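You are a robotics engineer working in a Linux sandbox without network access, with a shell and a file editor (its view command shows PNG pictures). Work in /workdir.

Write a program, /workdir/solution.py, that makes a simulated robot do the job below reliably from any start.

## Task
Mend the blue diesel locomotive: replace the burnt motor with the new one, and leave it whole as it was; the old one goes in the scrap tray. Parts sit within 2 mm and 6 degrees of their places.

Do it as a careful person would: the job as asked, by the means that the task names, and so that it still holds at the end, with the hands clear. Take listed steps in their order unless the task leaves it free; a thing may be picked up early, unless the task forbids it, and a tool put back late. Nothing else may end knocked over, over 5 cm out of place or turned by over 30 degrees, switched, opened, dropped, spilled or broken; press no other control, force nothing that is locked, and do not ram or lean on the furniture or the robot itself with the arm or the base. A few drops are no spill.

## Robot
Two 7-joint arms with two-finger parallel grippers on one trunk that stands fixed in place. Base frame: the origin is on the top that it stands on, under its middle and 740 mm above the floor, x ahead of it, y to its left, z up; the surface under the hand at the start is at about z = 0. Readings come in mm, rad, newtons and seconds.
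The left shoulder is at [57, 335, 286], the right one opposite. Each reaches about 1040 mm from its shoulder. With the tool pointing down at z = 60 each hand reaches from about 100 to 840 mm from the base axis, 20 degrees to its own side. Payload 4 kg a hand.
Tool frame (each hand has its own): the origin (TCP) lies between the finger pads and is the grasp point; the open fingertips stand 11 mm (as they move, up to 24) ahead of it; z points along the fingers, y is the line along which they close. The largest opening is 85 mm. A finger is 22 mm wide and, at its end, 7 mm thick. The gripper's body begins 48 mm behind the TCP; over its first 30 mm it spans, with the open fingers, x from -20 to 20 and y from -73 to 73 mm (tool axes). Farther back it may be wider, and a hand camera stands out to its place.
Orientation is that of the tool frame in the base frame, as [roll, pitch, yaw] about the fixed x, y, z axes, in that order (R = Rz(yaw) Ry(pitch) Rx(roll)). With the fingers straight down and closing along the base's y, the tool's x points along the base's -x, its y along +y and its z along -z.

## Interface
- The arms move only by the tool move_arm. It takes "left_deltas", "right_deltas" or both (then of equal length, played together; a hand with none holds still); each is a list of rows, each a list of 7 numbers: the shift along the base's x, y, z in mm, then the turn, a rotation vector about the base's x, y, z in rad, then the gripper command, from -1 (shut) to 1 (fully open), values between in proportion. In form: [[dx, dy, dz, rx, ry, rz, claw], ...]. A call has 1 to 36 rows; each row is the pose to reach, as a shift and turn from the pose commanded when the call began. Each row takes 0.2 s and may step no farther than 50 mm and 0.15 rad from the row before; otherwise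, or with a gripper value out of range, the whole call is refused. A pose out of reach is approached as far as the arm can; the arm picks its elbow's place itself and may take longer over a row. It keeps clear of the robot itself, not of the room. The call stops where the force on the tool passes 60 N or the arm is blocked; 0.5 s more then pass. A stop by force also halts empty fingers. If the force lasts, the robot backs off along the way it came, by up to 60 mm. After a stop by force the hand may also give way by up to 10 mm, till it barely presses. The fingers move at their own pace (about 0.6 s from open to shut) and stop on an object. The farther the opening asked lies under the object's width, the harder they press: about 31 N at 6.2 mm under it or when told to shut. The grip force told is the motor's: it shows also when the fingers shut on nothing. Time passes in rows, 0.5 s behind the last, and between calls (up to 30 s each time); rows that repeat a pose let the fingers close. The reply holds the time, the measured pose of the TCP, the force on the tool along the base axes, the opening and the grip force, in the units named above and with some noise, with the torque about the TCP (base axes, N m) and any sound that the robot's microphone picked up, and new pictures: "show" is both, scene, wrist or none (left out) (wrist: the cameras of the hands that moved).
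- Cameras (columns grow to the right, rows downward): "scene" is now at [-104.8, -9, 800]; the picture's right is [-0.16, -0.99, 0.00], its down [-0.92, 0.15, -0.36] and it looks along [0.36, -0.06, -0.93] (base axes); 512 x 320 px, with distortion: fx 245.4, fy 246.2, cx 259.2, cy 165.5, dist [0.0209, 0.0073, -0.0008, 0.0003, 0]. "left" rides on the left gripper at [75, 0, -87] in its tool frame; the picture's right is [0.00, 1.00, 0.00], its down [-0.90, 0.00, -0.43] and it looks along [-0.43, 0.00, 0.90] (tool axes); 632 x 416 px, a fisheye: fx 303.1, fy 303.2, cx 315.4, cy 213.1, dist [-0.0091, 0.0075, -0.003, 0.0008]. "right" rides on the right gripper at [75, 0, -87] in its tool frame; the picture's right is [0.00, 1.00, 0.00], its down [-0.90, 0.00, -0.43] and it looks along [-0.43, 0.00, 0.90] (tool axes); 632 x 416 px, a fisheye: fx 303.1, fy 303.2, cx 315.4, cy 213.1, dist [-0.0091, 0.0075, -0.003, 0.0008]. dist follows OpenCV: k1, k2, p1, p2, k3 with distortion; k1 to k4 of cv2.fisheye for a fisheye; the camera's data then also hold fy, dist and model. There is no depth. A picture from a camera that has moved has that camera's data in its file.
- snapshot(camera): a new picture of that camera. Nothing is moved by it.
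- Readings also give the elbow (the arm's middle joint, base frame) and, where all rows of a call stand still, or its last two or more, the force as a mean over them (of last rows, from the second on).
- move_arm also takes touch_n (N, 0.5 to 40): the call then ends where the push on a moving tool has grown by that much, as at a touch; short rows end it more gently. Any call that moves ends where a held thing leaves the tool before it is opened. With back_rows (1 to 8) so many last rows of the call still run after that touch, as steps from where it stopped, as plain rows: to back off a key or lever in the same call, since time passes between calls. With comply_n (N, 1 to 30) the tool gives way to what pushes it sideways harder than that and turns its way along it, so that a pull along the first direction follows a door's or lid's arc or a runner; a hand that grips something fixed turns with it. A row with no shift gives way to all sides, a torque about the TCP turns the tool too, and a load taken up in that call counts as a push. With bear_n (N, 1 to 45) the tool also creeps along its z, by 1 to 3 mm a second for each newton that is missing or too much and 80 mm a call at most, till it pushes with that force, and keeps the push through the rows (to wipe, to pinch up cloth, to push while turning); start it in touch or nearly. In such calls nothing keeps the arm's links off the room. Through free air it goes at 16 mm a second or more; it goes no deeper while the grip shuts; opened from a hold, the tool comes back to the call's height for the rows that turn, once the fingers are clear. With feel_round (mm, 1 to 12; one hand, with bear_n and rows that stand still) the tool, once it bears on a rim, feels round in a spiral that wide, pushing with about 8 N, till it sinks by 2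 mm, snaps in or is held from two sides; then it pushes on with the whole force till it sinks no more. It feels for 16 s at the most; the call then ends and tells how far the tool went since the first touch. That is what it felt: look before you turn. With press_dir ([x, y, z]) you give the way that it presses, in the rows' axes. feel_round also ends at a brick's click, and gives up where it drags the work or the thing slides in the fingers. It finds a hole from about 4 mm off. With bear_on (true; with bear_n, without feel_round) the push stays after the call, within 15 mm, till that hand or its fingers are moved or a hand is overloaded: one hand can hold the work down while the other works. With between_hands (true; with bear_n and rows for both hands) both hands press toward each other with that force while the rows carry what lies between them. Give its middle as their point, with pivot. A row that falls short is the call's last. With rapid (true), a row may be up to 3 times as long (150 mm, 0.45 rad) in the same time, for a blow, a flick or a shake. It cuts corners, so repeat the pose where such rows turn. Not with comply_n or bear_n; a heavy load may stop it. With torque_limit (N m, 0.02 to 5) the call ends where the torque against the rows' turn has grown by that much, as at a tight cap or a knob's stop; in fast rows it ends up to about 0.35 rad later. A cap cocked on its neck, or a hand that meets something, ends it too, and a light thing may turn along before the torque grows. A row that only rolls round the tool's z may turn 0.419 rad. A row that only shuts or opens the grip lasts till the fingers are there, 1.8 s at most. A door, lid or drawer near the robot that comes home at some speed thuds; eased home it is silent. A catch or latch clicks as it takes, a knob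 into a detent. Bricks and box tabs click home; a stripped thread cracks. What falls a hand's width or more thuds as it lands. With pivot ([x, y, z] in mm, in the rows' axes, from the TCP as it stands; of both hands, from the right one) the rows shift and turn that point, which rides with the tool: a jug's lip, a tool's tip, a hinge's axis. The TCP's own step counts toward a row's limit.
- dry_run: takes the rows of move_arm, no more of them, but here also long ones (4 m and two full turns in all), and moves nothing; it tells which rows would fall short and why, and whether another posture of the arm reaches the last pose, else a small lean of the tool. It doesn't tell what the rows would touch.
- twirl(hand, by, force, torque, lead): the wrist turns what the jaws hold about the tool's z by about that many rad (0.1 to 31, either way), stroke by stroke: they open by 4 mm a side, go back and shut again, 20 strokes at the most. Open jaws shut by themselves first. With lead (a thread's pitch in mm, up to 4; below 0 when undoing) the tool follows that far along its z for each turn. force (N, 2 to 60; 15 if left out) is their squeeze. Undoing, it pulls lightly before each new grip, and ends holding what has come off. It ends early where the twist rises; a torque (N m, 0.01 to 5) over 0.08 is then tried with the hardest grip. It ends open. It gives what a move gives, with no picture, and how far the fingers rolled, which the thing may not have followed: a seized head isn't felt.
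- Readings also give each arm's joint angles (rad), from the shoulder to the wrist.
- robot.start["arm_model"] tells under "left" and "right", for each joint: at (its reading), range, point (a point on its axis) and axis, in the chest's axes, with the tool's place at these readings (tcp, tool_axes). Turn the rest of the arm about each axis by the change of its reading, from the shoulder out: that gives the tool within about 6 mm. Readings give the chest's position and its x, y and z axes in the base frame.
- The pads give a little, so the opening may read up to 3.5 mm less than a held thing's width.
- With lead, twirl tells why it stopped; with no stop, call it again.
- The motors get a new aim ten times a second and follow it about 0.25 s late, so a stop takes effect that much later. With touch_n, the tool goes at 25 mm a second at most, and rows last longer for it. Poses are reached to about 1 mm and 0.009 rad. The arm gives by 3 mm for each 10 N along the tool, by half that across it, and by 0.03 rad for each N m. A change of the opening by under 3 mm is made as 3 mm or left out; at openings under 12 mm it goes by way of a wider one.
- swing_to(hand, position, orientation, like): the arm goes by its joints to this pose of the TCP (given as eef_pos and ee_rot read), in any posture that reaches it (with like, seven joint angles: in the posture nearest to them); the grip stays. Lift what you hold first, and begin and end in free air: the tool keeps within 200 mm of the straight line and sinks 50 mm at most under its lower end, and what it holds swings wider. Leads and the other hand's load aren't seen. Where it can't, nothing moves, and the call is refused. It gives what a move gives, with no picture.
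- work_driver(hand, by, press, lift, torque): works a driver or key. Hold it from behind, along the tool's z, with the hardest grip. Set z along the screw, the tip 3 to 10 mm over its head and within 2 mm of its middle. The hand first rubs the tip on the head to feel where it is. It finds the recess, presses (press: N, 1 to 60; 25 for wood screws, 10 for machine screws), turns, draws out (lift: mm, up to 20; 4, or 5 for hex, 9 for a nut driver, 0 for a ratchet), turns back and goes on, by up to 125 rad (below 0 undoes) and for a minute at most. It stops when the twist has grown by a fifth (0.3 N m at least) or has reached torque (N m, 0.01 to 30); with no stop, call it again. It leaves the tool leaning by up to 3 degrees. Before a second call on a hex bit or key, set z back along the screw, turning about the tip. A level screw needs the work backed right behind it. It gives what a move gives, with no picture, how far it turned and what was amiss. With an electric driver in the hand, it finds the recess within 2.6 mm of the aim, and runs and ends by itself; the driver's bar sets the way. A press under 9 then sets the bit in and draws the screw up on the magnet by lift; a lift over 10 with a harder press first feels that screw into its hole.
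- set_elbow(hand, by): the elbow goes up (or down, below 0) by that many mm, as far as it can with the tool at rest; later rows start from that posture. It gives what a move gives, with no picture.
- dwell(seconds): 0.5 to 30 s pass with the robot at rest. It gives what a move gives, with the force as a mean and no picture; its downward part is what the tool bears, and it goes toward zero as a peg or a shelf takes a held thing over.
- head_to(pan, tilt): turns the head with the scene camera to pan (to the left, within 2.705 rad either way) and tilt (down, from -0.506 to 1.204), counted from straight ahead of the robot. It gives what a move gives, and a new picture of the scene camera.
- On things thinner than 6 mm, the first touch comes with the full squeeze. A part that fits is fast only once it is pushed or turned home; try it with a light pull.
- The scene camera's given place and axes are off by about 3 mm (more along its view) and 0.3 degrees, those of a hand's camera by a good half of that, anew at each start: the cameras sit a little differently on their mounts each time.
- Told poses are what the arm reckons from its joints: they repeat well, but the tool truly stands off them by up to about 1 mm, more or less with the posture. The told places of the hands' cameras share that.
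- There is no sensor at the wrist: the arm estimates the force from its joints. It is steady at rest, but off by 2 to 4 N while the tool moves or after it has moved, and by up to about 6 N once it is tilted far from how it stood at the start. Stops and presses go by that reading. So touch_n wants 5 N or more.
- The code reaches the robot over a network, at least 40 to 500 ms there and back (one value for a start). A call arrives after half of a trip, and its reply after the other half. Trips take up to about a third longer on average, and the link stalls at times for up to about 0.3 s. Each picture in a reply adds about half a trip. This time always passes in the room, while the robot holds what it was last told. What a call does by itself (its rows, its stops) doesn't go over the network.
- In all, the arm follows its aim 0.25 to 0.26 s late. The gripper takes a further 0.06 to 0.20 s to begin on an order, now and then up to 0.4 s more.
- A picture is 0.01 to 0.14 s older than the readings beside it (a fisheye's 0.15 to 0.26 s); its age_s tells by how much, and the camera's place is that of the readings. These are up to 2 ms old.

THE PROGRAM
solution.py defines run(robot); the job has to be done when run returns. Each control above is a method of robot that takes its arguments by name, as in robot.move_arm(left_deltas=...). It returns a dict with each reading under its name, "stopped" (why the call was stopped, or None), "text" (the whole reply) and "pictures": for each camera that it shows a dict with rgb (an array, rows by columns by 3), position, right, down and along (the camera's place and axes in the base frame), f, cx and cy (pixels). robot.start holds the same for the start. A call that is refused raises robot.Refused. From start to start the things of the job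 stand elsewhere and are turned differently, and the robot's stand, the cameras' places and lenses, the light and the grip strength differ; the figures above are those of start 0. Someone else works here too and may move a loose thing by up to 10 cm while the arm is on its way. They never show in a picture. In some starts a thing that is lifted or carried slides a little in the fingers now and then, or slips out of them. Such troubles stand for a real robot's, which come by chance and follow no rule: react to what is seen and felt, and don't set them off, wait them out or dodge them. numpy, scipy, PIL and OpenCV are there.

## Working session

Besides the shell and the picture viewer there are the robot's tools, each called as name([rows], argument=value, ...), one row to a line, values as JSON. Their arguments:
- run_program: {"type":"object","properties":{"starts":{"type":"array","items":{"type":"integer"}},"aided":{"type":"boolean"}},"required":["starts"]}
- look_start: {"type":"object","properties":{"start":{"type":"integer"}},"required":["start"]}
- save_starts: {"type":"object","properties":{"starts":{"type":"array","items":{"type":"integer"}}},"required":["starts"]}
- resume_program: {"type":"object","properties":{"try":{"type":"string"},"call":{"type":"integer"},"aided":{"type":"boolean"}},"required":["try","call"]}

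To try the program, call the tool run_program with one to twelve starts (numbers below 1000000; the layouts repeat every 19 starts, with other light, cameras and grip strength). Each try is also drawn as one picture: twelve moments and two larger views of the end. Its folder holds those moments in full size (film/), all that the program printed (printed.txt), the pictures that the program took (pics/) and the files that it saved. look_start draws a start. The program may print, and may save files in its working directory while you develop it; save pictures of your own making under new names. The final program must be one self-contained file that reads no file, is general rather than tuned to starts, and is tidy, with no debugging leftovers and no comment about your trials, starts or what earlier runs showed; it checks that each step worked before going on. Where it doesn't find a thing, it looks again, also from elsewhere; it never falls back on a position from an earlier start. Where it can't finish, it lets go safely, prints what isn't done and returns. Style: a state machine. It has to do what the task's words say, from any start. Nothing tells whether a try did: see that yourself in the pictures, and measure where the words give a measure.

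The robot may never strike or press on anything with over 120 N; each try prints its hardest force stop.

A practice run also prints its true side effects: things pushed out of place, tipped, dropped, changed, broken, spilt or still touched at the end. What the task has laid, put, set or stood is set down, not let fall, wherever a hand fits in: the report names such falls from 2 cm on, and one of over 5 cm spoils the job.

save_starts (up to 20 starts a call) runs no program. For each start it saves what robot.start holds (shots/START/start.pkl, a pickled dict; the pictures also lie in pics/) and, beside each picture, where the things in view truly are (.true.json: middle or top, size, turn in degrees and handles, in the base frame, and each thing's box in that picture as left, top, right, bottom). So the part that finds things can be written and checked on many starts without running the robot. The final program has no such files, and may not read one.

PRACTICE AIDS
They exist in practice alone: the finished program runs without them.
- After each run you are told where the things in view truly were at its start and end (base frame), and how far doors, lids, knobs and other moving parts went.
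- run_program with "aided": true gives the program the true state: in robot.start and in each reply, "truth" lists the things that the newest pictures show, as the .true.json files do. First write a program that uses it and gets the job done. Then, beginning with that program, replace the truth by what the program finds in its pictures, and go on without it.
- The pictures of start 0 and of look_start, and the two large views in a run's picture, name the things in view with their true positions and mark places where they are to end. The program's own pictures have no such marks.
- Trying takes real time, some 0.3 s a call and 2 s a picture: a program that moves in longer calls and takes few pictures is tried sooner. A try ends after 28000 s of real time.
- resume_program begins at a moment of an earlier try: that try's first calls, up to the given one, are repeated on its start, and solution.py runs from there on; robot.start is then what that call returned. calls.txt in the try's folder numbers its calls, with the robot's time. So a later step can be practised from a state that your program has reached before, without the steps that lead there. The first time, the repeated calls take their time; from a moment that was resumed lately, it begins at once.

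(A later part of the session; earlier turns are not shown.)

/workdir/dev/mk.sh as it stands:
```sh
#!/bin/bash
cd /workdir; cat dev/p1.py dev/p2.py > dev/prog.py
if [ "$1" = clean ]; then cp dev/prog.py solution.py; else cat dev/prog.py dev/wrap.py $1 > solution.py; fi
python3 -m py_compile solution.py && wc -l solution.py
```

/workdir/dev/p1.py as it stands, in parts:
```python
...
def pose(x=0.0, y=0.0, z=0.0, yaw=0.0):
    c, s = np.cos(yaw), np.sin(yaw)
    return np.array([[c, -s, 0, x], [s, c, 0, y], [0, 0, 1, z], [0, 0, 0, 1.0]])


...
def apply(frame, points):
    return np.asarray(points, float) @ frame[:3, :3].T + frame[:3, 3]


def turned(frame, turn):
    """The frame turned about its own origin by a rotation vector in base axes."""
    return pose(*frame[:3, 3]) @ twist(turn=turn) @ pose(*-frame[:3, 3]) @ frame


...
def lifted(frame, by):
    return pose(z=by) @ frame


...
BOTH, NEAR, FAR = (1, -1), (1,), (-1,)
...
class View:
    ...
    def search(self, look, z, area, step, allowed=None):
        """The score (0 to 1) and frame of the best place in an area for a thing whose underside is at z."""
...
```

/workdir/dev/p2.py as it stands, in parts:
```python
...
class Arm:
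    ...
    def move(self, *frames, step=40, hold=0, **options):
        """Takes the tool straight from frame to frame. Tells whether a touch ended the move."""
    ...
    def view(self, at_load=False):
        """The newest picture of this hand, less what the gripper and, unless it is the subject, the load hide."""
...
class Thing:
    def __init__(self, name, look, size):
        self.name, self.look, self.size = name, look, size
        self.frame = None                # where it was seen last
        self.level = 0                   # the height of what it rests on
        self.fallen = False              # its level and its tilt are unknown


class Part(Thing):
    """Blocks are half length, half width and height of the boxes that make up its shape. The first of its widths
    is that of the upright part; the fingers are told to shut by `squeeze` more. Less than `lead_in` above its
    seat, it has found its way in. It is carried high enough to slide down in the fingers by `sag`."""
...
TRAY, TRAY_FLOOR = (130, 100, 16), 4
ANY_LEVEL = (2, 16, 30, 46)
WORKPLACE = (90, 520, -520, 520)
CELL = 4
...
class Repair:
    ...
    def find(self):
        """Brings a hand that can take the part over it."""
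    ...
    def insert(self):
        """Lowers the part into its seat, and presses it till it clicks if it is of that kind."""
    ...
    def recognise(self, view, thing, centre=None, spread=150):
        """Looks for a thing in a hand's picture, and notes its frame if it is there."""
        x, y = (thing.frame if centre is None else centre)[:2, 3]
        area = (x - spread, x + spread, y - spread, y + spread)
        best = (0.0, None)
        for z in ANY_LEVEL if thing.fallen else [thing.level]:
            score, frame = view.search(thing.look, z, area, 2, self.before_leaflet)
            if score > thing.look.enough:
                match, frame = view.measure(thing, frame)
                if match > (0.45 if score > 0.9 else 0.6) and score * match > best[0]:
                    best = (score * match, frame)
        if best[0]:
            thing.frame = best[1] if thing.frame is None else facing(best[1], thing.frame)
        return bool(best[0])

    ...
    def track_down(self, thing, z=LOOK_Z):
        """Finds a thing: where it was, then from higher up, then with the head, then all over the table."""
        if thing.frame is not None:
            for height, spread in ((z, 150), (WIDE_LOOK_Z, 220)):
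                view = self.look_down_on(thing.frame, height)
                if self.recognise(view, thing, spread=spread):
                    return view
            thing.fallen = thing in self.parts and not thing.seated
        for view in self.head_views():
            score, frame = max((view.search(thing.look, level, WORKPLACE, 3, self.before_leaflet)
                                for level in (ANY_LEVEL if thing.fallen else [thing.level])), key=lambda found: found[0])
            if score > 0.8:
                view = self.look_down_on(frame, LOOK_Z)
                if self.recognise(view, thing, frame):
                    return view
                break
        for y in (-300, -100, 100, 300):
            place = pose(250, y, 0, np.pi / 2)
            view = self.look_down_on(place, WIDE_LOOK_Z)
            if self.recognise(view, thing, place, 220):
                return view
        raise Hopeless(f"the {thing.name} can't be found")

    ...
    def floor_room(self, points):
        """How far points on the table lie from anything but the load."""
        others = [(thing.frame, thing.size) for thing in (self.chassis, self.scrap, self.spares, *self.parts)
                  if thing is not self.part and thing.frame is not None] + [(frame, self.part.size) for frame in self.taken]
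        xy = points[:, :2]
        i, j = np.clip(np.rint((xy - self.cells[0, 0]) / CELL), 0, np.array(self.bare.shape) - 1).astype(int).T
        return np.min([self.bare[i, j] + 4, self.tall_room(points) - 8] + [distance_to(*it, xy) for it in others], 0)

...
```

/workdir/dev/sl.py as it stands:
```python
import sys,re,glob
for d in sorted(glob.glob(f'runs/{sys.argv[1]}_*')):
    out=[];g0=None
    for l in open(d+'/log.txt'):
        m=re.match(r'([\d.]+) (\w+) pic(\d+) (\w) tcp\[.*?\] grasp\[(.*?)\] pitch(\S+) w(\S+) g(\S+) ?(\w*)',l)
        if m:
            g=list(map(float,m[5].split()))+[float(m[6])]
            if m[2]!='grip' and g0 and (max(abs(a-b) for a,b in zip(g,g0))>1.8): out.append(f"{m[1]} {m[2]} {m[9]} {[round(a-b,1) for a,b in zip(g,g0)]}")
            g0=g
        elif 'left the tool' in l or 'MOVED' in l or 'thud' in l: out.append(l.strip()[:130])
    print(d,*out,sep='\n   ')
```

run_program(starts=[70,108,50,107,100,8,103,46,48,81,43,89], aided=true)

```text
start 70: the program ran to its end; ended at 203 s after 100 calls; force stops 0; side effects: none; picture: runs/025_start70/film.png
truly, at the start (base frame, mm): service stand middle [186.0, 31.0, 12.0], turned -48.0 degrees; new motor middle [215.0, -253.0, 12.0], turned -67.0 degrees; diesel chassis middle [186.0, 31.0, 33.0], turned -48.0 degrees; locomotive body middle [186.0, 31.0, 47.0], turned -48.0 degrees; diesel scrap top [237.0, 280.0, 4.0], turned -100.0 degrees; locomotive leaflet middle [420.0, 60.0, 133.0], turned -91.0 degrees; scrap tray middle [237.0, 280.0, 8.0], turned -100.0 degrees; spares tray middle [215.0, -253.0, 8.0], turned -67.0 degrees
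truly, at the end (base frame, mm): service stand middle [186.0, 31.0, 12.0], turned -48.0 degrees; diesel chassis middle [186.0, 31.0, 33.0], turned -48.0 degrees; locomotive body middle [186.0, 31.0, 47.0], turned -48.0 degrees; burnt motor middle [240.0, 281.0, 12.0], turned -102.0 degrees; diesel scrap top [237.0, 280.0, 4.0], turned -100.0 degrees; green t-shirt middle [215.0, 644.0, 34.0], its own corners (two of the hem, then the upper outer ends) [[193.0, 614.0, 1.0], [203.0, 672.0, 1.0], [183.0, 739.0, 1.0], [259.0, 594.0, 1.0]], the middle of its top edge [220.0, 679.0, 60.0], 18% lying open; red t-shirt middle [-26.0, 666.0, 34.0], its own corners (two of the hem, then the upper outer ends) [[-4.0, 696.0, 1.0], [-13.0, 638.0, 1.0], [6.0, 571.0, 1.0], [-69.0, 716.0, 1.0]], the middle of its top edge [-30.0, 631.0, 60.0], 17% lying open; scrap tray middle [237.0, 280.0, 8.0], turned -100.0 degrees; spares tray middle [215.0, -253.0, 8.0], turned -67.0 degrees
left: 0 t 202.5

start 108: the program ran to its end; ended at 246 s after 122 calls; force stops 0; side effects: none; picture: runs/025_start108/film.png
truly, at the start (base frame, mm): service stand middle [186.0, 31.0, 12.0], turned -48.0 degrees; new motor middle [215.0, -253.0, 12.0], turned -67.0 degrees; diesel chassis middle [186.0, 31.0, 33.0], turned -48.0 degrees; locomotive body middle [186.0, 31.0, 47.0], turned -48.0 degrees; diesel scrap top [237.0, 280.0, 4.0], turned -100.0 degrees; locomotive leaflet middle [420.0, 60.0, 133.0], turned -91.0 degrees; scrap tray middle [237.0, 280.0, 8.0], turned -100.0 degrees; spares tray middle [215.0, -253.0, 8.0], turned -67.0 degrees
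truly, at the end (base frame, mm): service stand middle [186.0, 30.0, 12.0], turned -48.0 degrees; diesel chassis middle [186.0, 30.0, 33.0], turned -48.0 degrees; circuit board middle [186.0, 30.0, 52.0], turned -48.0 degrees; locomotive body middle [186.0, 30.0, 47.0], turned -48.0 degrees; burnt motor middle [235.0, 281.0, 12.0], turned -102.0 degrees; diesel scrap top [237.0, 280.0, 4.0], turned -100.0 degrees; green t-shirt middle [215.0, 644.0, 34.0], its own corners (two of the hem, then the upper outer ends) [[193.0, 614.0, 1.0], [203.0, 672.0, 1.0], [183.0, 739.0, 1.0], [259.0, 594.0, 1.0]], the middle of its top edge [220.0, 679.0, 60.0], 18% lying open; red t-shirt middle [-26.0, 666.0, 34.0], its own corners (two of the hem, then the upper outer ends) [[-4.0, 696.0, 1.0], [-13.0, 638.0, 1.0], [6.0, 571.0, 1.0], [-69.0, 716.0, 1.0]], the middle of its top edge [-30.0, 631.0, 60.0], 17% lying open; scrap tray middle [237.0, 280.0, 8.0], turned -100.0 degrees; spares tray middle [215.0, -253.0, 8.0], turned -67.0 degrees
93.8 Setback: the burnt motor slipped out of the fingers.
left: 0 t 246.1

start 50: the program ran to its end; ended at 213 s after 106 calls; force stops 0; side effects: none; picture: runs/025_start50/film.png
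truly, at the start (base frame, mm): service stand middle [143.0, 64.0, 12.0], turned -109.0 degrees; new motor middle [211.0, -198.0, 12.0], turned -91.0 degrees; diesel chassis middle [143.0, 64.0, 33.0], turned -109.0 degrees; locomotive body middle [143.0, 64.0, 47.0], turned -109.0 degrees; diesel scrap top [213.0, 317.0, 4.0], turned -93.0 degrees; locomotive leaflet middle [411.0, 83.0, 133.0], turned -86.0 degrees; spares tray middle [211.0, -198.0, 8.0], turned -91.0 degrees; green t-shirt middle [215.0, 694.0, 34.0], its own corners (two of the hem, then the upper outer ends) [[193.0, 664.0, 1.0], [203.0, 722.0, 1.0], [183.0, 789.0, 1.0], [259.0, 644.0, 1.0]], the middle of its top edge [220.0, 729.0, 60.0], 18% lying open; scrap tray middle [213.0, 317.0, 8.0], turned -93.0 degrees
truly, at the end (base frame, mm): service stand middle [143.0, 64.0, 12.0], turned -109.0 degrees; diesel chassis middle [143.0, 64.0, 33.0], turned -109.0 degrees; locomotive body middle [143.0, 64.0, 47.0], turned -109.0 degrees; burnt motor middle [213.0, 326.0, 12.0], turned -96.0 degrees; diesel scrap top [213.0, 317.0, 4.0], turned -93.0 degrees; green t-shirt middle [215.0, 694.0, 34.0], its own corners (two of the hem, then the upper outer ends) [[193.0, 664.0, 1.0], [203.0, 722.0, 1.0], [183.0, 789.0, 1.0], [259.0, 644.0, 1.0]], the middle of its top edge [220.0, 729.0, 60.0], 18% lying open; red t-shirt middle [-25.0, 716.0, 34.0], its own corners (two of the hem, then the upper outer ends) [[-3.0, 746.0, 1.0], [-13.0, 688.0, 1.0], [7.0, 621.0, 1.0], [-69.0, 766.0, 1.0]], the middle of its top edge [-30.0, 681.0, 60.0], 17% lying open; scrap tray middle [213.0, 317.0, 8.0], turned -93.0 degrees
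left: 0 t 213.5

start 107: the program ran to its end; ended at 205 s after 98 calls; force stops 0; side effects: none; picture: runs/025_start107/film.png
truly, at the start (base frame, mm): service stand middle [143.0, 64.0, 12.0], turned -109.0 degrees; new motor middle [211.0, -198.0, 12.0], turned -91.0 degrees; diesel chassis middle [143.0, 64.0, 33.0], turned -109.0 degrees; locomotive body middle [143.0, 64.0, 47.0], turned -109.0 degrees; diesel scrap top [212.0, 317.0, 4.0], turned -93.0 degrees; locomotive leaflet middle [411.0, 83.0, 133.0], turned -86.0 degrees; spares tray middle [211.0, -198.0, 8.0], turned -91.0 degrees; green t-shirt middle [215.0, 694.0, 34.0], its own corners (two of the hem, then the upper outer ends) [[193.0, 664.0, 1.0], [203.0, 722.0, 1.0], [183.0, 789.0, 1.0], [258.0, 644.0, 1.0]], the middle of its top edge [219.0, 729.0, 60.0], 18% lying open; scrap tray middle [212.0, 317.0, 8.0], turned -93.0 degrees
truly, at the end (base frame, mm): service stand middle [144.0, 64.0, 12.0], turned -109.0 degrees; locomotive body middle [144.0, 64.0, 47.0], turned -109.0 degrees; burnt motor middle [211.0, 321.0, 12.0], turned -96.0 degrees; diesel scrap top [213.0, 318.0, 4.0], turned -93.0 degrees; green t-shirt middle [215.0, 694.0, 34.0], its own corners (two of the hem, then the upper outer ends) [[193.0, 664.0, 1.0], [203.0, 722.0, 1.0], [183.0, 789.0, 1.0], [258.0, 644.0, 1.0]], the middle of its top edge [219.0, 729.0, 60.0], 18% lying open; red t-shirt middle [-26.0, 716.0, 34.0], its own corners (two of the hem, then the upper outer ends) [[-4.0, 746.0, 1.0], [-13.0, 688.0, 1.0], [6.0, 621.0, 1.0], [-69.0, 766.0, 1.0]], the middle of its top edge [-30.0, 681.0, 60.0], 17% lying open; scrap tray middle [213.0, 318.0, 8.0], turned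 -93.0 degrees
left: 0 t 204.5

start 100: the program ran to its end; ended at 205 s after 105 calls; force stops 0; side effects: none; picture: runs/025_start100/film.png
truly, at the start (base frame, mm): service stand middle [273.0, 7.0, 12.0], turned -85.0 degrees; new motor middle [221.0, -264.0, 12.0], turned -108.0 degrees; diesel chassis middle [273.0, 7.0, 33.0], turned -85.0 degrees; locomotive body middle [273.0, 7.0, 47.0], turned -85.0 degrees; diesel scrap top [207.0, 238.0, 4.0], turned -77.0 degrees; locomotive leaflet middle [452.0, 14.0, 133.0], turned -96.0 degrees; scrap tray middle [207.0, 238.0, 8.0], turned -77.0 degrees; spares tray middle [221.0, -264.0, 8.0], turned -108.0 degrees
truly, at the end (base frame, mm): service stand middle [273.0, 7.0, 12.0], turned -85.0 degrees; new motor middle [273.0, 7.0, 37.0], turned -84.0 degrees; diesel chassis middle [273.0, 7.0, 33.0], turned -85.0 degrees; circuit board middle [273.0, 7.0, 52.0], turned -85.0 degrees; locomotive body middle [273.0, 7.0, 47.0], turned -85.0 degrees; burnt motor middle [208.0, 247.0, 12.0], turned -78.0 degrees; diesel scrap top [207.0, 238.0, 4.0], turned -77.0 degrees; green t-shirt middle [215.0, 644.0, 34.0], its own corners (two of the hem, then the upper outer ends) [[193.0, 614.0, 1.0], [203.0, 672.0, 1.0], [183.0, 739.0, 1.0], [259.0, 594.0, 1.0]], the middle of its top edge [220.0, 679.0, 60.0], 18% lying open; red t-shirt middle [-25.0, 666.0, 34.0], its own corners (two of the hem, then the upper outer ends) [[-3.0, 696.0, 1.0], [-13.0, 638.0, 1.0], [7.0, 571.0, 1.0], [-69.0, 716.0, 1.0]], the middle of its top edge [-30.0, 631.0, 60.0], 17% lying open; spares tray middle [221.0, -264.0, 8.0], turned -108.0 degrees
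left: 0 t 204.9

start 8: the program ran to its end; ended at 224 s after 109 calls; force stops 0; side effects: none; picture: runs/025_start8/film.png
truly, at the start (base frame, mm): service stand middle [239.0, -62.0, 12.0], turned -80.0 degrees; new motor middle [219.0, -317.0, 12.0], turned -84.0 degrees; diesel chassis middle [239.0, -62.0, 33.0], turned -80.0 degrees; locomotive body middle [239.0, -62.0, 47.0], turned -80.0 degrees; diesel scrap top [230.0, 202.0, 4.0], turned -110.0 degrees; locomotive leaflet middle [465.0, -39.0, 133.0], turned -102.0 degrees; spares tray middle [219.0, -317.0, 8.0], turned -84.0 degrees
truly, at the end (base frame, mm): service stand middle [239.0, -62.0, 12.0], turned -80.0 degrees; diesel chassis middle [239.0, -62.0, 33.0], turned -80.0 degrees; locomotive body middle [239.0, -62.0, 47.0], turned -80.0 degrees; burnt motor middle [242.0, 206.0, 12.0], turned -111.0 degrees; diesel scrap top [230.0, 202.0, 4.0], turned -110.0 degrees; green t-shirt middle [215.0, 594.0, 34.0], its own corners (two of the hem, then the upper outer ends) [[193.0, 564.0, 1.0], [203.0, 622.0, 1.0], [183.0, 689.0, 1.0], [259.0, 544.0, 1.0]], the middle of its top edge [220.0, 629.0, 60.0], 18% lying open; red t-shirt middle [-26.0, 616.0, 34.0], its own corners (two of the hem, then the upper outer ends) [[-4.0, 646.0, 1.0], [-13.0, 588.0, 1.0], [6.0, 521.0, 1.0], [-69.0, 666.0, 1.0]], the middle of its top edge [-30.0, 581.0, 60.0], 17% lying open; spares tray middle [219.0, -317.0, 8.0], turned -84.0 degrees
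left: 0 t 223.9

start 103: the program ran to its end; ended at 217 s after 103 calls; force stops 0; side effects: none; picture: runs/025_start103/film.png
truly, at the start (base frame, mm): service stand middle [239.0, -62.0, 12.0], turned -80.0 degrees; new motor middle [219.0, -317.0, 12.0], turned -84.0 degrees; diesel chassis middle [239.0, -62.0, 33.0], turned -80.0 degrees; locomotive body middle [239.0, -62.0, 47.0], turned -80.0 degrees; diesel scrap top [230.0, 202.0, 4.0], turned -110.0 degrees; locomotive leaflet middle [465.0, -39.0, 133.0], turned -102.0 degrees; scrap tray middle [230.0, 202.0, 8.0], turned -110.0 degrees; spares tray middle [219.0, -317.0, 8.0], turned -84.0 degrees
truly, at the end (base frame, mm): service stand middle [239.0, -62.0, 12.0], turned -80.0 degrees; diesel chassis middle [239.0, -62.0, 33.0], turned -80.0 degrees; locomotive body middle [239.0, -62.0, 47.0], turned -80.0 degrees; burnt motor middle [232.0, 208.0, 12.0], turned -111.0 degrees; diesel scrap top [230.0, 203.0, 4.0], turned -110.0 degrees; green t-shirt middle [215.0, 594.0, 34.0], its own corners (two of the hem, then the upper outer ends) [[193.0, 564.0, 1.0], [203.0, 622.0, 1.0], [183.0, 689.0, 1.0], [259.0, 544.0, 1.0]], the middle of its top edge [220.0, 629.0, 60.0], 18% lying open; red t-shirt middle [-26.0, 616.0, 34.0], its own corners (two of the hem, then the upper outer ends) [[-4.0, 646.0, 1.0], [-13.0, 588.0, 1.0], [6.0, 521.0, 1.0], [-69.0, 666.0, 1.0]], the middle of its top edge [-30.0, 581.0, 60.0], 17% lying open; spares tray middle [219.0, -317.0, 8.0], turned -84.0 degrees
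left: 0 t 217.1

start 46: the program ran to its end; ended at 231 s after 119 calls; force stops 0; side effects: none; picture: runs/025_start46/film.png
truly, at the start (base frame, mm): service stand middle [239.0, -62.0, 12.0], turned -80.0 degrees; new motor middle [219.0, -317.0, 12.0], turned -84.0 degrees; diesel chassis middle [239.0, -62.0, 33.0], turned -80.0 degrees; locomotive body middle [239.0, -62.0, 47.0], turned -80.0 degrees; diesel scrap top [230.0, 202.0, 4.0], turned -110.0 degrees; locomotive leaflet middle [465.0, -39.0, 133.0], turned -102.0 degrees; spares tray middle [219.0, -317.0, 8.0], turned -84.0 degrees; scrap tray middle [230.0, 202.0, 8.0], turned -110.0 degrees
truly, at the end (base frame, mm): service stand middle [239.0, -62.0, 12.0], turned -80.0 degrees; diesel chassis middle [239.0, -62.0, 33.0], turned -80.0 degrees; locomotive body middle [239.0, -62.0, 47.0], turned -80.0 degrees; burnt motor middle [233.0, 211.0, 12.0], turned -111.0 degrees; diesel scrap top [230.0, 202.0, 4.0], turned -110.0 degrees; green t-shirt middle [215.0, 594.0, 34.0], its own corners (two of the hem, then the upper outer ends) [[193.0, 564.0, 1.0], [203.0, 622.0, 1.0], [183.0, 689.0, 1.0], [259.0, 544.0, 1.0]], the middle of its top edge [220.0, 629.0, 60.0], 18% lying open; red t-shirt middle [-26.0, 616.0, 34.0], its own corners (two of the hem, then the upper outer ends) [[-4.0, 646.0, 1.0], [-13.0, 588.0, 1.0], [6.0, 521.0, 1.0], [-69.0, 666.0, 1.0]], the middle of its top edge [-30.0, 581.0, 60.0], 17% lying open; spares tray middle [219.0, -317.0, 8.0], turned -84.0 degrees
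91.0 Setback: the burnt motor slipped out of the fingers.
left: 0 t 230.6

start 48: the program ran to its end; ended at 217 s after 105 calls; force stops 0; side effects: none; picture: runs/025_start48/film.png
truly, at the start (base frame, mm): service stand middle [216.0, 53.0, 12.0], turned -109.0 degrees; new motor middle [220.0, -200.0, 12.0], turned -90.0 degrees; diesel chassis middle [216.0, 53.0, 33.0], turned -109.0 degrees; locomotive body middle [216.0, 53.0, 47.0], turned -109.0 degrees; diesel scrap top [271.0, 299.0, 4.0], turned -95.0 degrees; locomotive leaflet middle [456.0, 23.0, 133.0], turned -92.0 degrees; spares tray middle [220.0, -200.0, 8.0], turned -90.0 degrees; scrap tray middle [271.0, 299.0, 8.0], turned -95.0 degrees
truly, at the end (base frame, mm): service stand middle [216.0, 53.0, 12.0], turned -109.0 degrees; diesel chassis middle [216.0, 53.0, 33.0], turned -109.0 degrees; circuit board middle [216.0, 53.0, 52.0], turned -108.0 degrees; locomotive body middle [216.0, 53.0, 47.0], turned -108.0 degrees; burnt motor middle [276.0, 295.0, 12.0], turned -96.0 degrees; diesel scrap top [271.0, 299.0, 4.0], turned -95.0 degrees; green t-shirt middle [215.0, 694.0, 34.0], its own corners (two of the hem, then the upper outer ends) [[193.0, 664.0, 1.0], [203.0, 722.0, 1.0], [183.0, 789.0, 1.0], [259.0, 644.0, 1.0]], the middle of its top edge [220.0, 729.0, 60.0], 18% lying open; red t-shirt middle [-25.0, 716.0, 34.0], its own corners (two of the hem, then the upper outer ends) [[-3.0, 746.0, 1.0], [-13.0, 688.0, 1.0], [7.0, 621.0, 1.0], [-69.0, 766.0, 1.0]], the middle of its top edge [-30.0, 681.0, 60.0], 17% lying open; scrap tray middle [271.0, 299.0, 8.0], turned -95.0 degrees
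left: 0 t 217.2

start 81: the program ran to its end; ended at 226 s after 98 calls; force stops 0; side effects: none; picture: runs/025_start81/film.png
truly, at the start (base frame, mm): service stand middle [273.0, 7.0, 12.0], turned -85.0 degrees; new motor middle [221.0, -264.0, 12.0], turned -108.0 degrees; diesel chassis middle [273.0, 7.0, 33.0], turned -85.0 degrees; locomotive body middle [273.0, 7.0, 47.0], turned -85.0 degrees; diesel scrap top [207.0, 238.0, 4.0], turned -77.0 degrees; locomotive leaflet middle [452.0, 14.0, 133.0], turned -96.0 degrees; spares tray middle [221.0, -264.0, 8.0], turned -108.0 degrees; scrap tray middle [207.0, 238.0, 8.0], turned -77.0 degrees
truly, at the end (base frame, mm): service stand middle [273.0, 7.0, 12.0], turned -85.0 degrees; diesel chassis middle [273.0, 7.0, 33.0], turned -85.0 degrees; locomotive body middle [273.0, 7.0, 47.0], turned -85.0 degrees; burnt motor middle [210.0, 235.0, 12.0], turned -78.0 degrees; diesel scrap top [207.0, 238.0, 4.0], turned -77.0 degrees; green t-shirt middle [215.0, 644.0, 34.0], its own corners (two of the hem, then the upper outer ends) [[193.0, 614.0, 1.0], [203.0, 672.0, 1.0], [183.0, 739.0, 1.0], [259.0, 594.0, 1.0]], the middle of its top edge [220.0, 679.0, 60.0], 18% lying open; red t-shirt middle [-26.0, 666.0, 34.0], its own corners (two of the hem, then the upper outer ends) [[-4.0, 696.0, 1.0], [-13.0, 638.0, 1.0], [6.0, 571.0, 1.0], [-69.0, 716.0, 1.0]], the middle of its top edge [-30.0, 631.0, 60.0], 17% lying open; spares tray middle [221.0, -264.0, 8.0], turned -108.0 degrees
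left: 0 t 226.0

start 43: the program ran to its end; ended at 202 s after 102 calls; force stops 0; side effects: none; picture: runs/025_start43/film.png
truly, at the start (base frame, mm): service stand middle [273.0, 7.0, 12.0], turned -85.0 degrees; new motor middle [221.0, -264.0, 12.0], turned -108.0 degrees; diesel chassis middle [273.0, 7.0, 33.0], turned -85.0 degrees; locomotive body middle [273.0, 7.0, 47.0], turned -85.0 degrees; diesel scrap top [207.0, 238.0, 4.0], turned -77.0 degrees; locomotive leaflet middle [452.0, 14.0, 133.0], turned -96.0 degrees; scrap tray middle [207.0, 238.0, 8.0], turned -77.0 degrees; spares tray middle [221.0, -264.0, 8.0], turned -108.0 degrees
truly, at the end (base frame, mm): service stand middle [272.0, 7.0, 12.0], turned -85.0 degrees; locomotive body middle [272.0, 7.0, 47.0], turned -85.0 degrees; burnt motor middle [206.0, 243.0, 12.0], turned -78.0 degrees; diesel scrap top [207.0, 238.0, 4.0], turned -77.0 degrees; green t-shirt middle [215.0, 644.0, 34.0], its own corners (two of the hem, then the upper outer ends) [[193.0, 614.0, 1.0], [203.0, 672.0, 1.0], [183.0, 739.0, 1.0], [259.0, 594.0, 1.0]], the middle of its top edge [220.0, 679.0, 60.0], 18% lying open; red t-shirt middle [-26.0, 666.0, 34.0], its own corners (two of the hem, then the upper outer ends) [[-4.0, 696.0, 1.0], [-13.0, 638.0, 1.0], [6.0, 571.0, 1.0], [-69.0, 716.0, 1.0]], the middle of its top edge [-30.0, 631.0, 60.0], 17% lying open; spares tray middle [221.0, -264.0, 8.0], turned -108.0 degrees
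left: 0 t 202.1

start 89: the program ran to its end; ended at 253 s after 115 calls; force stops 0; side effects: none; picture: runs/025_start89/film.png
truly, at the start (base frame, mm): service stand middle [186.0, 31.0, 12.0], turned -48.0 degrees; new motor middle [215.0, -253.0, 12.0], turned -67.0 degrees; diesel chassis middle [186.0, 31.0, 33.0], turned -48.0 degrees; locomotive body middle [186.0, 31.0, 47.0], turned -48.0 degrees; diesel scrap top [237.0, 280.0, 4.0], turned -100.0 degrees; locomotive leaflet middle [422.0, 61.0, 133.0], turned -91.0 degrees; spares tray middle [215.0, -253.0, 8.0], turned -67.0 degrees; scrap tray middle [237.0, 280.0, 8.0], turned -100.0 degrees
truly, at the end (base frame, mm): service stand middle [186.0, 31.0, 12.0], turned -48.0 degrees; diesel chassis middle [186.0, 31.0, 33.0], turned -48.0 degrees; circuit board middle [186.0, 31.0, 52.0], turned -48.0 degrees; locomotive body middle [186.0, 31.0, 47.0], turned -48.0 degrees; burnt motor middle [240.0, 282.0, 12.0], turned -102.0 degrees; diesel scrap top [237.0, 280.0, 4.0], turned -100.0 degrees; green t-shirt middle [215.0, 644.0, 34.0], its own corners (two of the hem, then the upper outer ends) [[193.0, 614.0, 1.0], [203.0, 672.0, 1.0], [183.0, 739.0, 1.0], [259.0, 594.0, 1.0]], the middle of its top edge [220.0, 679.0, 60.0], 18% lying open; red t-shirt middle [-26.0, 666.0, 34.0], its own corners (two of the hem, then the upper outer ends) [[-4.0, 696.0, 1.0], [-13.0, 638.0, 1.0], [6.0, 571.0, 1.0], [-69.0, 716.0, 1.0]], the middle of its top edge [-30.0, 631.0, 60.0], 17% lying open; scrap tray middle [237.0, 280.0, 8.0], turned -100.0 degrees; spares tray middle [215.0, -253.0, 8.0], turned -67.0 degrees
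left: 0 t 252.6
```

```bash
cd /workdir; python3 dev/sl.py 025 | cut -c1-150; grep -H "out of reach\|leant\|blocked\|hardest\|touch.*arm" runs/025*/log.txt | cut -c1-200 | head; grep -c "weak fit" runs/025*/log.txt | tr '\n' ' '; for s in 108 46; do grep -v "weak fit" runs/025_start$s/log.txt | grep -B3 -A12 Setback | cut -c1-200; done
```

```text
runs/025_start100
runs/025_start103
runs/025_start107
runs/025_start108
   93.8 move_arm ['stopped in row 6 (right hand): the held thing left the tool; the commanded pose is now the measured one']
   179.9 carry_to_seat circuit [0.6, -0.1, 4.9, 0.4]
runs/025_start43
   125.7 carry_to_seat new [0.6, -0.2, 2.0, 0.1]
   177.9 lift body [-0.1, -0.3, 16.6, 0.3]
runs/025_start46
   MOVED 91.0 [133. -79.  18.] -100.0 -> locomotive body [101. -70.  18.] -84.0 0
   91.0 move_arm ['stopped in row 8 (right hand): the held thing left the tool; the commanded pose is now the measured one']
   109.5 lift burnt [2.3, -0.5, -4.8, 0.5]
runs/025_start48
runs/025_start50
runs/025_start70
   127.2 carry_to_seat new [-0.5, 0.0, 2.2, -0.3]
runs/025_start8
runs/025_start81
   140.6 carry_to_seat new [-0.6, 0.5, 2.5, -0.1]
runs/025_start89
runs/025_start100/log.txt:1 runs/025_start103/log.txt:1 runs/025_start107/log.txt:1 runs/025_start108/log.txt:20 runs/025_start43/log.txt:2 runs/025_start46/log.txt:18 runs/025_start48/log.txt:1 runs/025_start50/log.txt:1 runs/025_start70/log.txt:2 runs/025_start8/log.txt:3 runs/025_start81/log.txt:1 runs/025_start89/log.txt:3 92.0 lift pic15 r tcp[185.3  31.2  75.2] grasp[-0.3 -0.2 28.6] pitch-0.4 w20.1 g17.8 burnt motor:err[-0.2 -0.6 -0.4  0.3] 
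    93.8 move_arm ['stopped in row 6 (right hand): the held thing left the tool; the commanded pose is now the measured one']
93.8 carry_to_scrap pic16 r tcp[227.4  81.6  70.9]  
>>> Setback: the burnt motor slipped out of the fingers.
94.9 recover pic16 r tcp[227.3  80.9 105.5]  
100.1 find pic18 r tcp[276.2 115.6 129.5] burnt motor:err[-1.9 -0.1  0.4 -0.2] 
109.1 grip pic19 r tcp[276.8 113.7  26.2] grasp[-0.   0.  26.2] pitch-0.3 w20.1 g17.4 burnt motor:err[-0.6 -0.  -0.  -0.4] 
112.3 lift pic20 r tcp[277.2 113.6  65.8] grasp[-0.6  0.2 26.2] pitch-0.5 w20.1 g17.6 burnt motor:err[-0.  -0.5 -0.4  0.5] 
115.5 carry_to_scrap pic21 r tcp[233.2 282.2  66. ] grasp[-0.6  0.2 26.2] pitch-0.5 w20.1 g17.6 burnt motor:err[ 0.4  0.4 -0.2  0.2] 
       119.6 off [-0.2  0.5 -0.2  0.3] F [-0.5, 0.0, 0.7] touch
121.8 set_down pic21 r tcp[234.3 281.7  54.5]  
>>> The burnt motor is in the scrap tray.
124.1 check pic22 r tcp[234.7 281.7 104.9] {'name': 'burnt motor', 'centre': [235.0, 281.0, 12.0], 'size': [71.0, 20.0, 16.0], 'yaw': -102.0, 'tilt': 0, 'foot_top_z': [4.0, 20.0]} 
   camera left [ 0.   0.7 -0.7]
140.1 find pic24 l tcp[ 207.  -252.1  130.1] new motor:err[-1.7  0.1 -0.9 -0.2] 
146.2 grip pic25 l tcp[ 213.9 -251.3   32.5] grasp[ 0.1  0.  28.5] pitch0.2 w20.1 g17.7 new motor:err[-1.8 -0.4  0.   0. ] 
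   MOVED 91.0 [133. -79.  18.] -100.0 -> locomotive body [101. -70.  18.] -84.0 0
    91.0 move_arm ['stopped in row 8 (right hand): the held thing left the tool; the commanded pose is now the measured one']
91.0 carry_to_scrap pic16 r tcp[166.2 -30.3  76.2]  
>>> Setback: the burnt motor slipped out of the fingers.
92.3 recover pic16 r tcp[165.8 -30.3 105.1]  
97.6 find pic18 r tcp[160.3 -69.3 129.8] burnt motor:err[  6.9  -0.9 -10.3   0.5] 
105.9 grip pic19 r tcp[156.4 -72.6  26.5] grasp[ 0.8  0.  26.5] pitch-0.2 w20.0 g17.5 burnt motor:err[ 4.3  0.3 -0.  -0.5] 
109.5 lift pic20 r tcp[157.2 -72.4 101.5] grasp[ 3.1 -0.5 21.7] pitch0.3 w20.0 g17.7 burnt motor:err[ 1.9 -0.5  4.8 -0.1] 
114.3 carry_to_scrap pic21 r tcp[230.3 205.4  61.4] grasp[ 3.1 -0.5 21.7] pitch0.3 w20.0 g17.8 burnt motor:err[ 2.  -1.2  4.7 -0.3] 
       118.0 off [-0.2 -0.4  4.5  0.1] F [0.2, -0.3, 1.2] touch
120.2 set_down pic21 r tcp[230.2 205.6  54.2]  
>>> The burnt motor is in the scrap tray.
122.5 check pic22 r tcp[230.5 209.6 104.7] {'name': 'burnt motor', 'centre': [233.0, 211.0, 12.0], 'size': [71.0, 20.0, 16.0], 'yaw': -111.0, 'tilt': 0, 'foot_top_z': [4.0, 20.0]} 
   camera left [0.  1.3 1.1]
138.0 find pic24 l tcp[ 215.6 -303.9  130.9] new motor:err[-3.   0.5 -0.9 -0.4] 
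143.8 grip pic25 l tcp[ 219.2 -313.4   32.9] grasp[-0.   0.  28.9] pitch-0.1 w20.0 g17.7 new motor:err[-2.8 -0.6 -0.   0.4] 
```

```bash
cd /workdir; for f in runs/01[0-9]_*/log.txt runs/02[125]_*/log.txt; do grep -q "TEST DROP" $f && continue; grep -H -A3 "left the tool" $f | grep -o "^runs[^ ]*\|slipped.*\|the [a-z]* [a-z]* slipped" | tr '\n' ' ' | awk 'NF{print $1, $(NF-2),$(NF-1),$NF}' | cut -c1-120; done; for r in 014 019 021 022 025; do python3 dev/sl.py $r; done | grep -v "^runs" | grep -v MOVED | awk '{print $2,$3,$4,$5,$6,$7}' | sort | cut -c1-80; ls -d runs/0{14,19,21,22,25}_* | wc -l
```

```text
runs/010_start12/log.txt: runs/010_start12/log.txt: runs/010_start12/log.txt-LOST runs/010_start12/log.txt-TILTED
runs/010_start2/log.txt: runs/010_start2/log.txt-LOST runs/010_start2/log.txt-right runs/010_start2/log.txt-TILTED
runs/012_start2/log.txt: motor slipped runs/012_start2/log.txt-84.4
runs/019_start34/log.txt: motor slipped runs/019_start34/log.txt-100.3
runs/019_start35/log.txt: circuit board slipped
runs/022_start64/log.txt: motor slipped runs/022_start64/log.txt-134.7
runs/025_start108/log.txt: motor slipped runs/025_start108/log.txt-94.9
runs/025_start46/log.txt: motor slipped runs/025_start46/log.txt-92.3
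carry_to_seat body [-0.1, -0.2, 11.5, -0.1]
carry_to_seat body [-0.1, -0.2, 6.8, -0.2]
carry_to_seat body [-0.1, 0.1, 5.6, 0.1]
carry_to_seat body [-0.7, -0.2, 3.7, 0.0]
carry_to_seat body [-1.4, -0.5, 11.7, 0.2]
carry_to_seat circuit [-0.2, -0.2, 2.3, -1.6]
carry_to_seat circuit [-0.2, 0.0, 2.4, -0.6]
carry_to_seat circuit [0.1, 0.0, 2.1, -0.5]
carry_to_seat circuit [0.6, -0.1, 4.9, 0.4]
carry_to_seat new [-0.5, 0.0, 2.2, -0.3]
carry_to_seat new [-0.6, 0.5, 2.5, -0.1]
carry_to_seat new [-0.8, -0.2, 2.8, -0.4]
carry_to_seat new [-1.3, -0.6, 6.5, -0.5]
carry_to_seat new [0.6, -0.2, 2.0, 0.1]
insert body [0.2, -0.1, 4.7, 0.2]
insert body [0.2, -0.3, 6.1, -0.1]
insert circuit [-0.1, 0.1, 1.8, -0.2]
insert circuit [-0.2, -0.1, 2.0, 1.0]
lift body [-0.1, -0.3, 16.6, 0.3]
lift body [-0.1, 2.1, -0.3, 0.0]
lift body [-0.2, 0.2, 4.9, 0.2]
lift body [0.0, -0.1, 14.8, 0.8]
lift body [0.1, -0.2, 9.5, 0.2]
lift body [0.7, -0.2, 6.7, 0.2]
lift burnt [-1.1, -0.3, 2.1, -0.2]
lift burnt [-1.3, -0.1, 2.7, -0.2]
lift burnt [0.1, 0.1, 7.5, -0.3]
lift burnt [0.8, 0.4, -1.8, 0.0]
lift burnt [2.3, -0.5, -4.8, 0.5]
lift circuit [0.1, -0.2, 2.1, -0.3]
lift circuit [0.1, -0.3, 2.2, -0.2]
lift new [-2.8, -0.1, 2.5, -0.8]
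move_arm ['stopped in row 14 (left
move_arm ['stopped in row 6 (right
move_arm ['stopped in row 6 (right
move_arm ['stopped in row 8 (right
move_arm ['stopped in row 8 (right
60
```

```bash
cd /workdir; awk 'length>120{print FILENAME":"FNR": "$0}' dev/p1.py dev/p2.py; python3 -m pyflakes dev/prog.py 2>&1 | head; for n in $(grep -oP '^[A-Z_, ]+(?= =)' dev/prog.py | tr ',' ' ') $(grep -oP '(?<=def )\w+' dev/prog.py); do c=$(grep -ow "$n" dev/prog.py | wc -l); [ $c -lt 2 ] && echo unused $n; done
```

```text
dev/p2.py:168:                 corners = apply(self.grasp, [(sx * (x + 1), sy * (y + 1), h) for sx in BOTH for sy in BOTH for h in (0, z)])
dev/p2.py:201:             self.move(turned(lifted(here, rise), (0, -min(rise / 120, 0.55), 0)), pose(300 - here[0, 3], 0, rise) @ here)
dev/p2.py:611:                                 for level in (ANY_LEVEL if thing.fallen else [thing.level])), key=lambda found: found[0])
dev/p2.py:775:                   if thing is not self.part and thing.frame is not None] + [(frame, self.part.size) for frame in self.taken]
python3.13: No module named pyflakes
```

```bash
cd /workdir; python3 - <<'EOF'
import sys; sys.path.insert(0,'dev'); from ed import *
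s=open('dev/p2.py').read()
s=rep(s,'''                corners = apply(self.grasp, [(sx * (x + 1), sy * (y + 1), h) for sx in BOTH for sy in BOTH for h in (0, z)])
''','''                box = [(sx * (x + 1), sy * (y + 1), height) for sx in BOTH for sy in BOTH for height in (0, z)]
                corners = apply(self.grasp, box)
''')
s=rep(s,'''            self.move(turned(lifted(here, rise), (0, -min(rise / 120, 0.55), 0)), pose(300 - here[0, 3], 0, rise) @ here)
''','''            over = lifted(here, rise)
            self.move(turned(over, (0, -min(rise / 120, 0.55), 0)), pose(300 - here[0, 3]) @ over)
''')
s=rep(s,'''            score, frame = max((view.search(thing.look, level, WORKPLACE, 3, self.before_leaflet)
                                for level in (ANY_LEVEL if thing.fallen else [thing.level])), key=lambda found: found[0])
''','''            finds = [view.search(thing.look, level, WORKPLACE, 3, self.before_leaflet) for level in thing.levels]
            score, frame = max(finds, key=lambda find: find[0])
''')
s=rep(s,"for z in ANY_LEVEL if thing.fallen else [thing.level]:","for z in thing.levels:")
s=rep(s,'''        self.fallen = False              # its level and its tilt are unknown
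''','''        self.fallen = False              # its level and its tilt are unknown

    @property
    def levels(self):
        return (2, 16, 30, 46) if self.fallen else (self.level,)
''')
s=rep(s,"ANY_LEVEL = (2, 16, 30, 46)\n","")
s=rep(s,'''        others = [(thing.frame, thing.size) for thing in (self.chassis, self.scrap, self.spares, *self.parts)
                  if thing is not self.part and thing.frame is not None] + [(frame, self.part.size) for frame in self.taken]
''','''        others = [(thing.frame, thing.size) for thing in (self.chassis, self.scrap, self.spares, *self.parts)
                  if thing is not self.part and thing.frame is not None]
        others += [(frame, self.part.size) for frame in self.taken]
''')
open('dev/p2.py','w').write(s)
EOF
awk 'length>120{print FILENAME":"FNR": "$0}' dev/p1.py dev/p2.py; dev/mk.sh; OMP_NUM_THREADS=1 python3 dev/mock.py 0 25
```

```text
1278 solution.py
gaps [41. 18. 19. 22. 30.  0. 43. 34.] time 203.0 held 47.7
```

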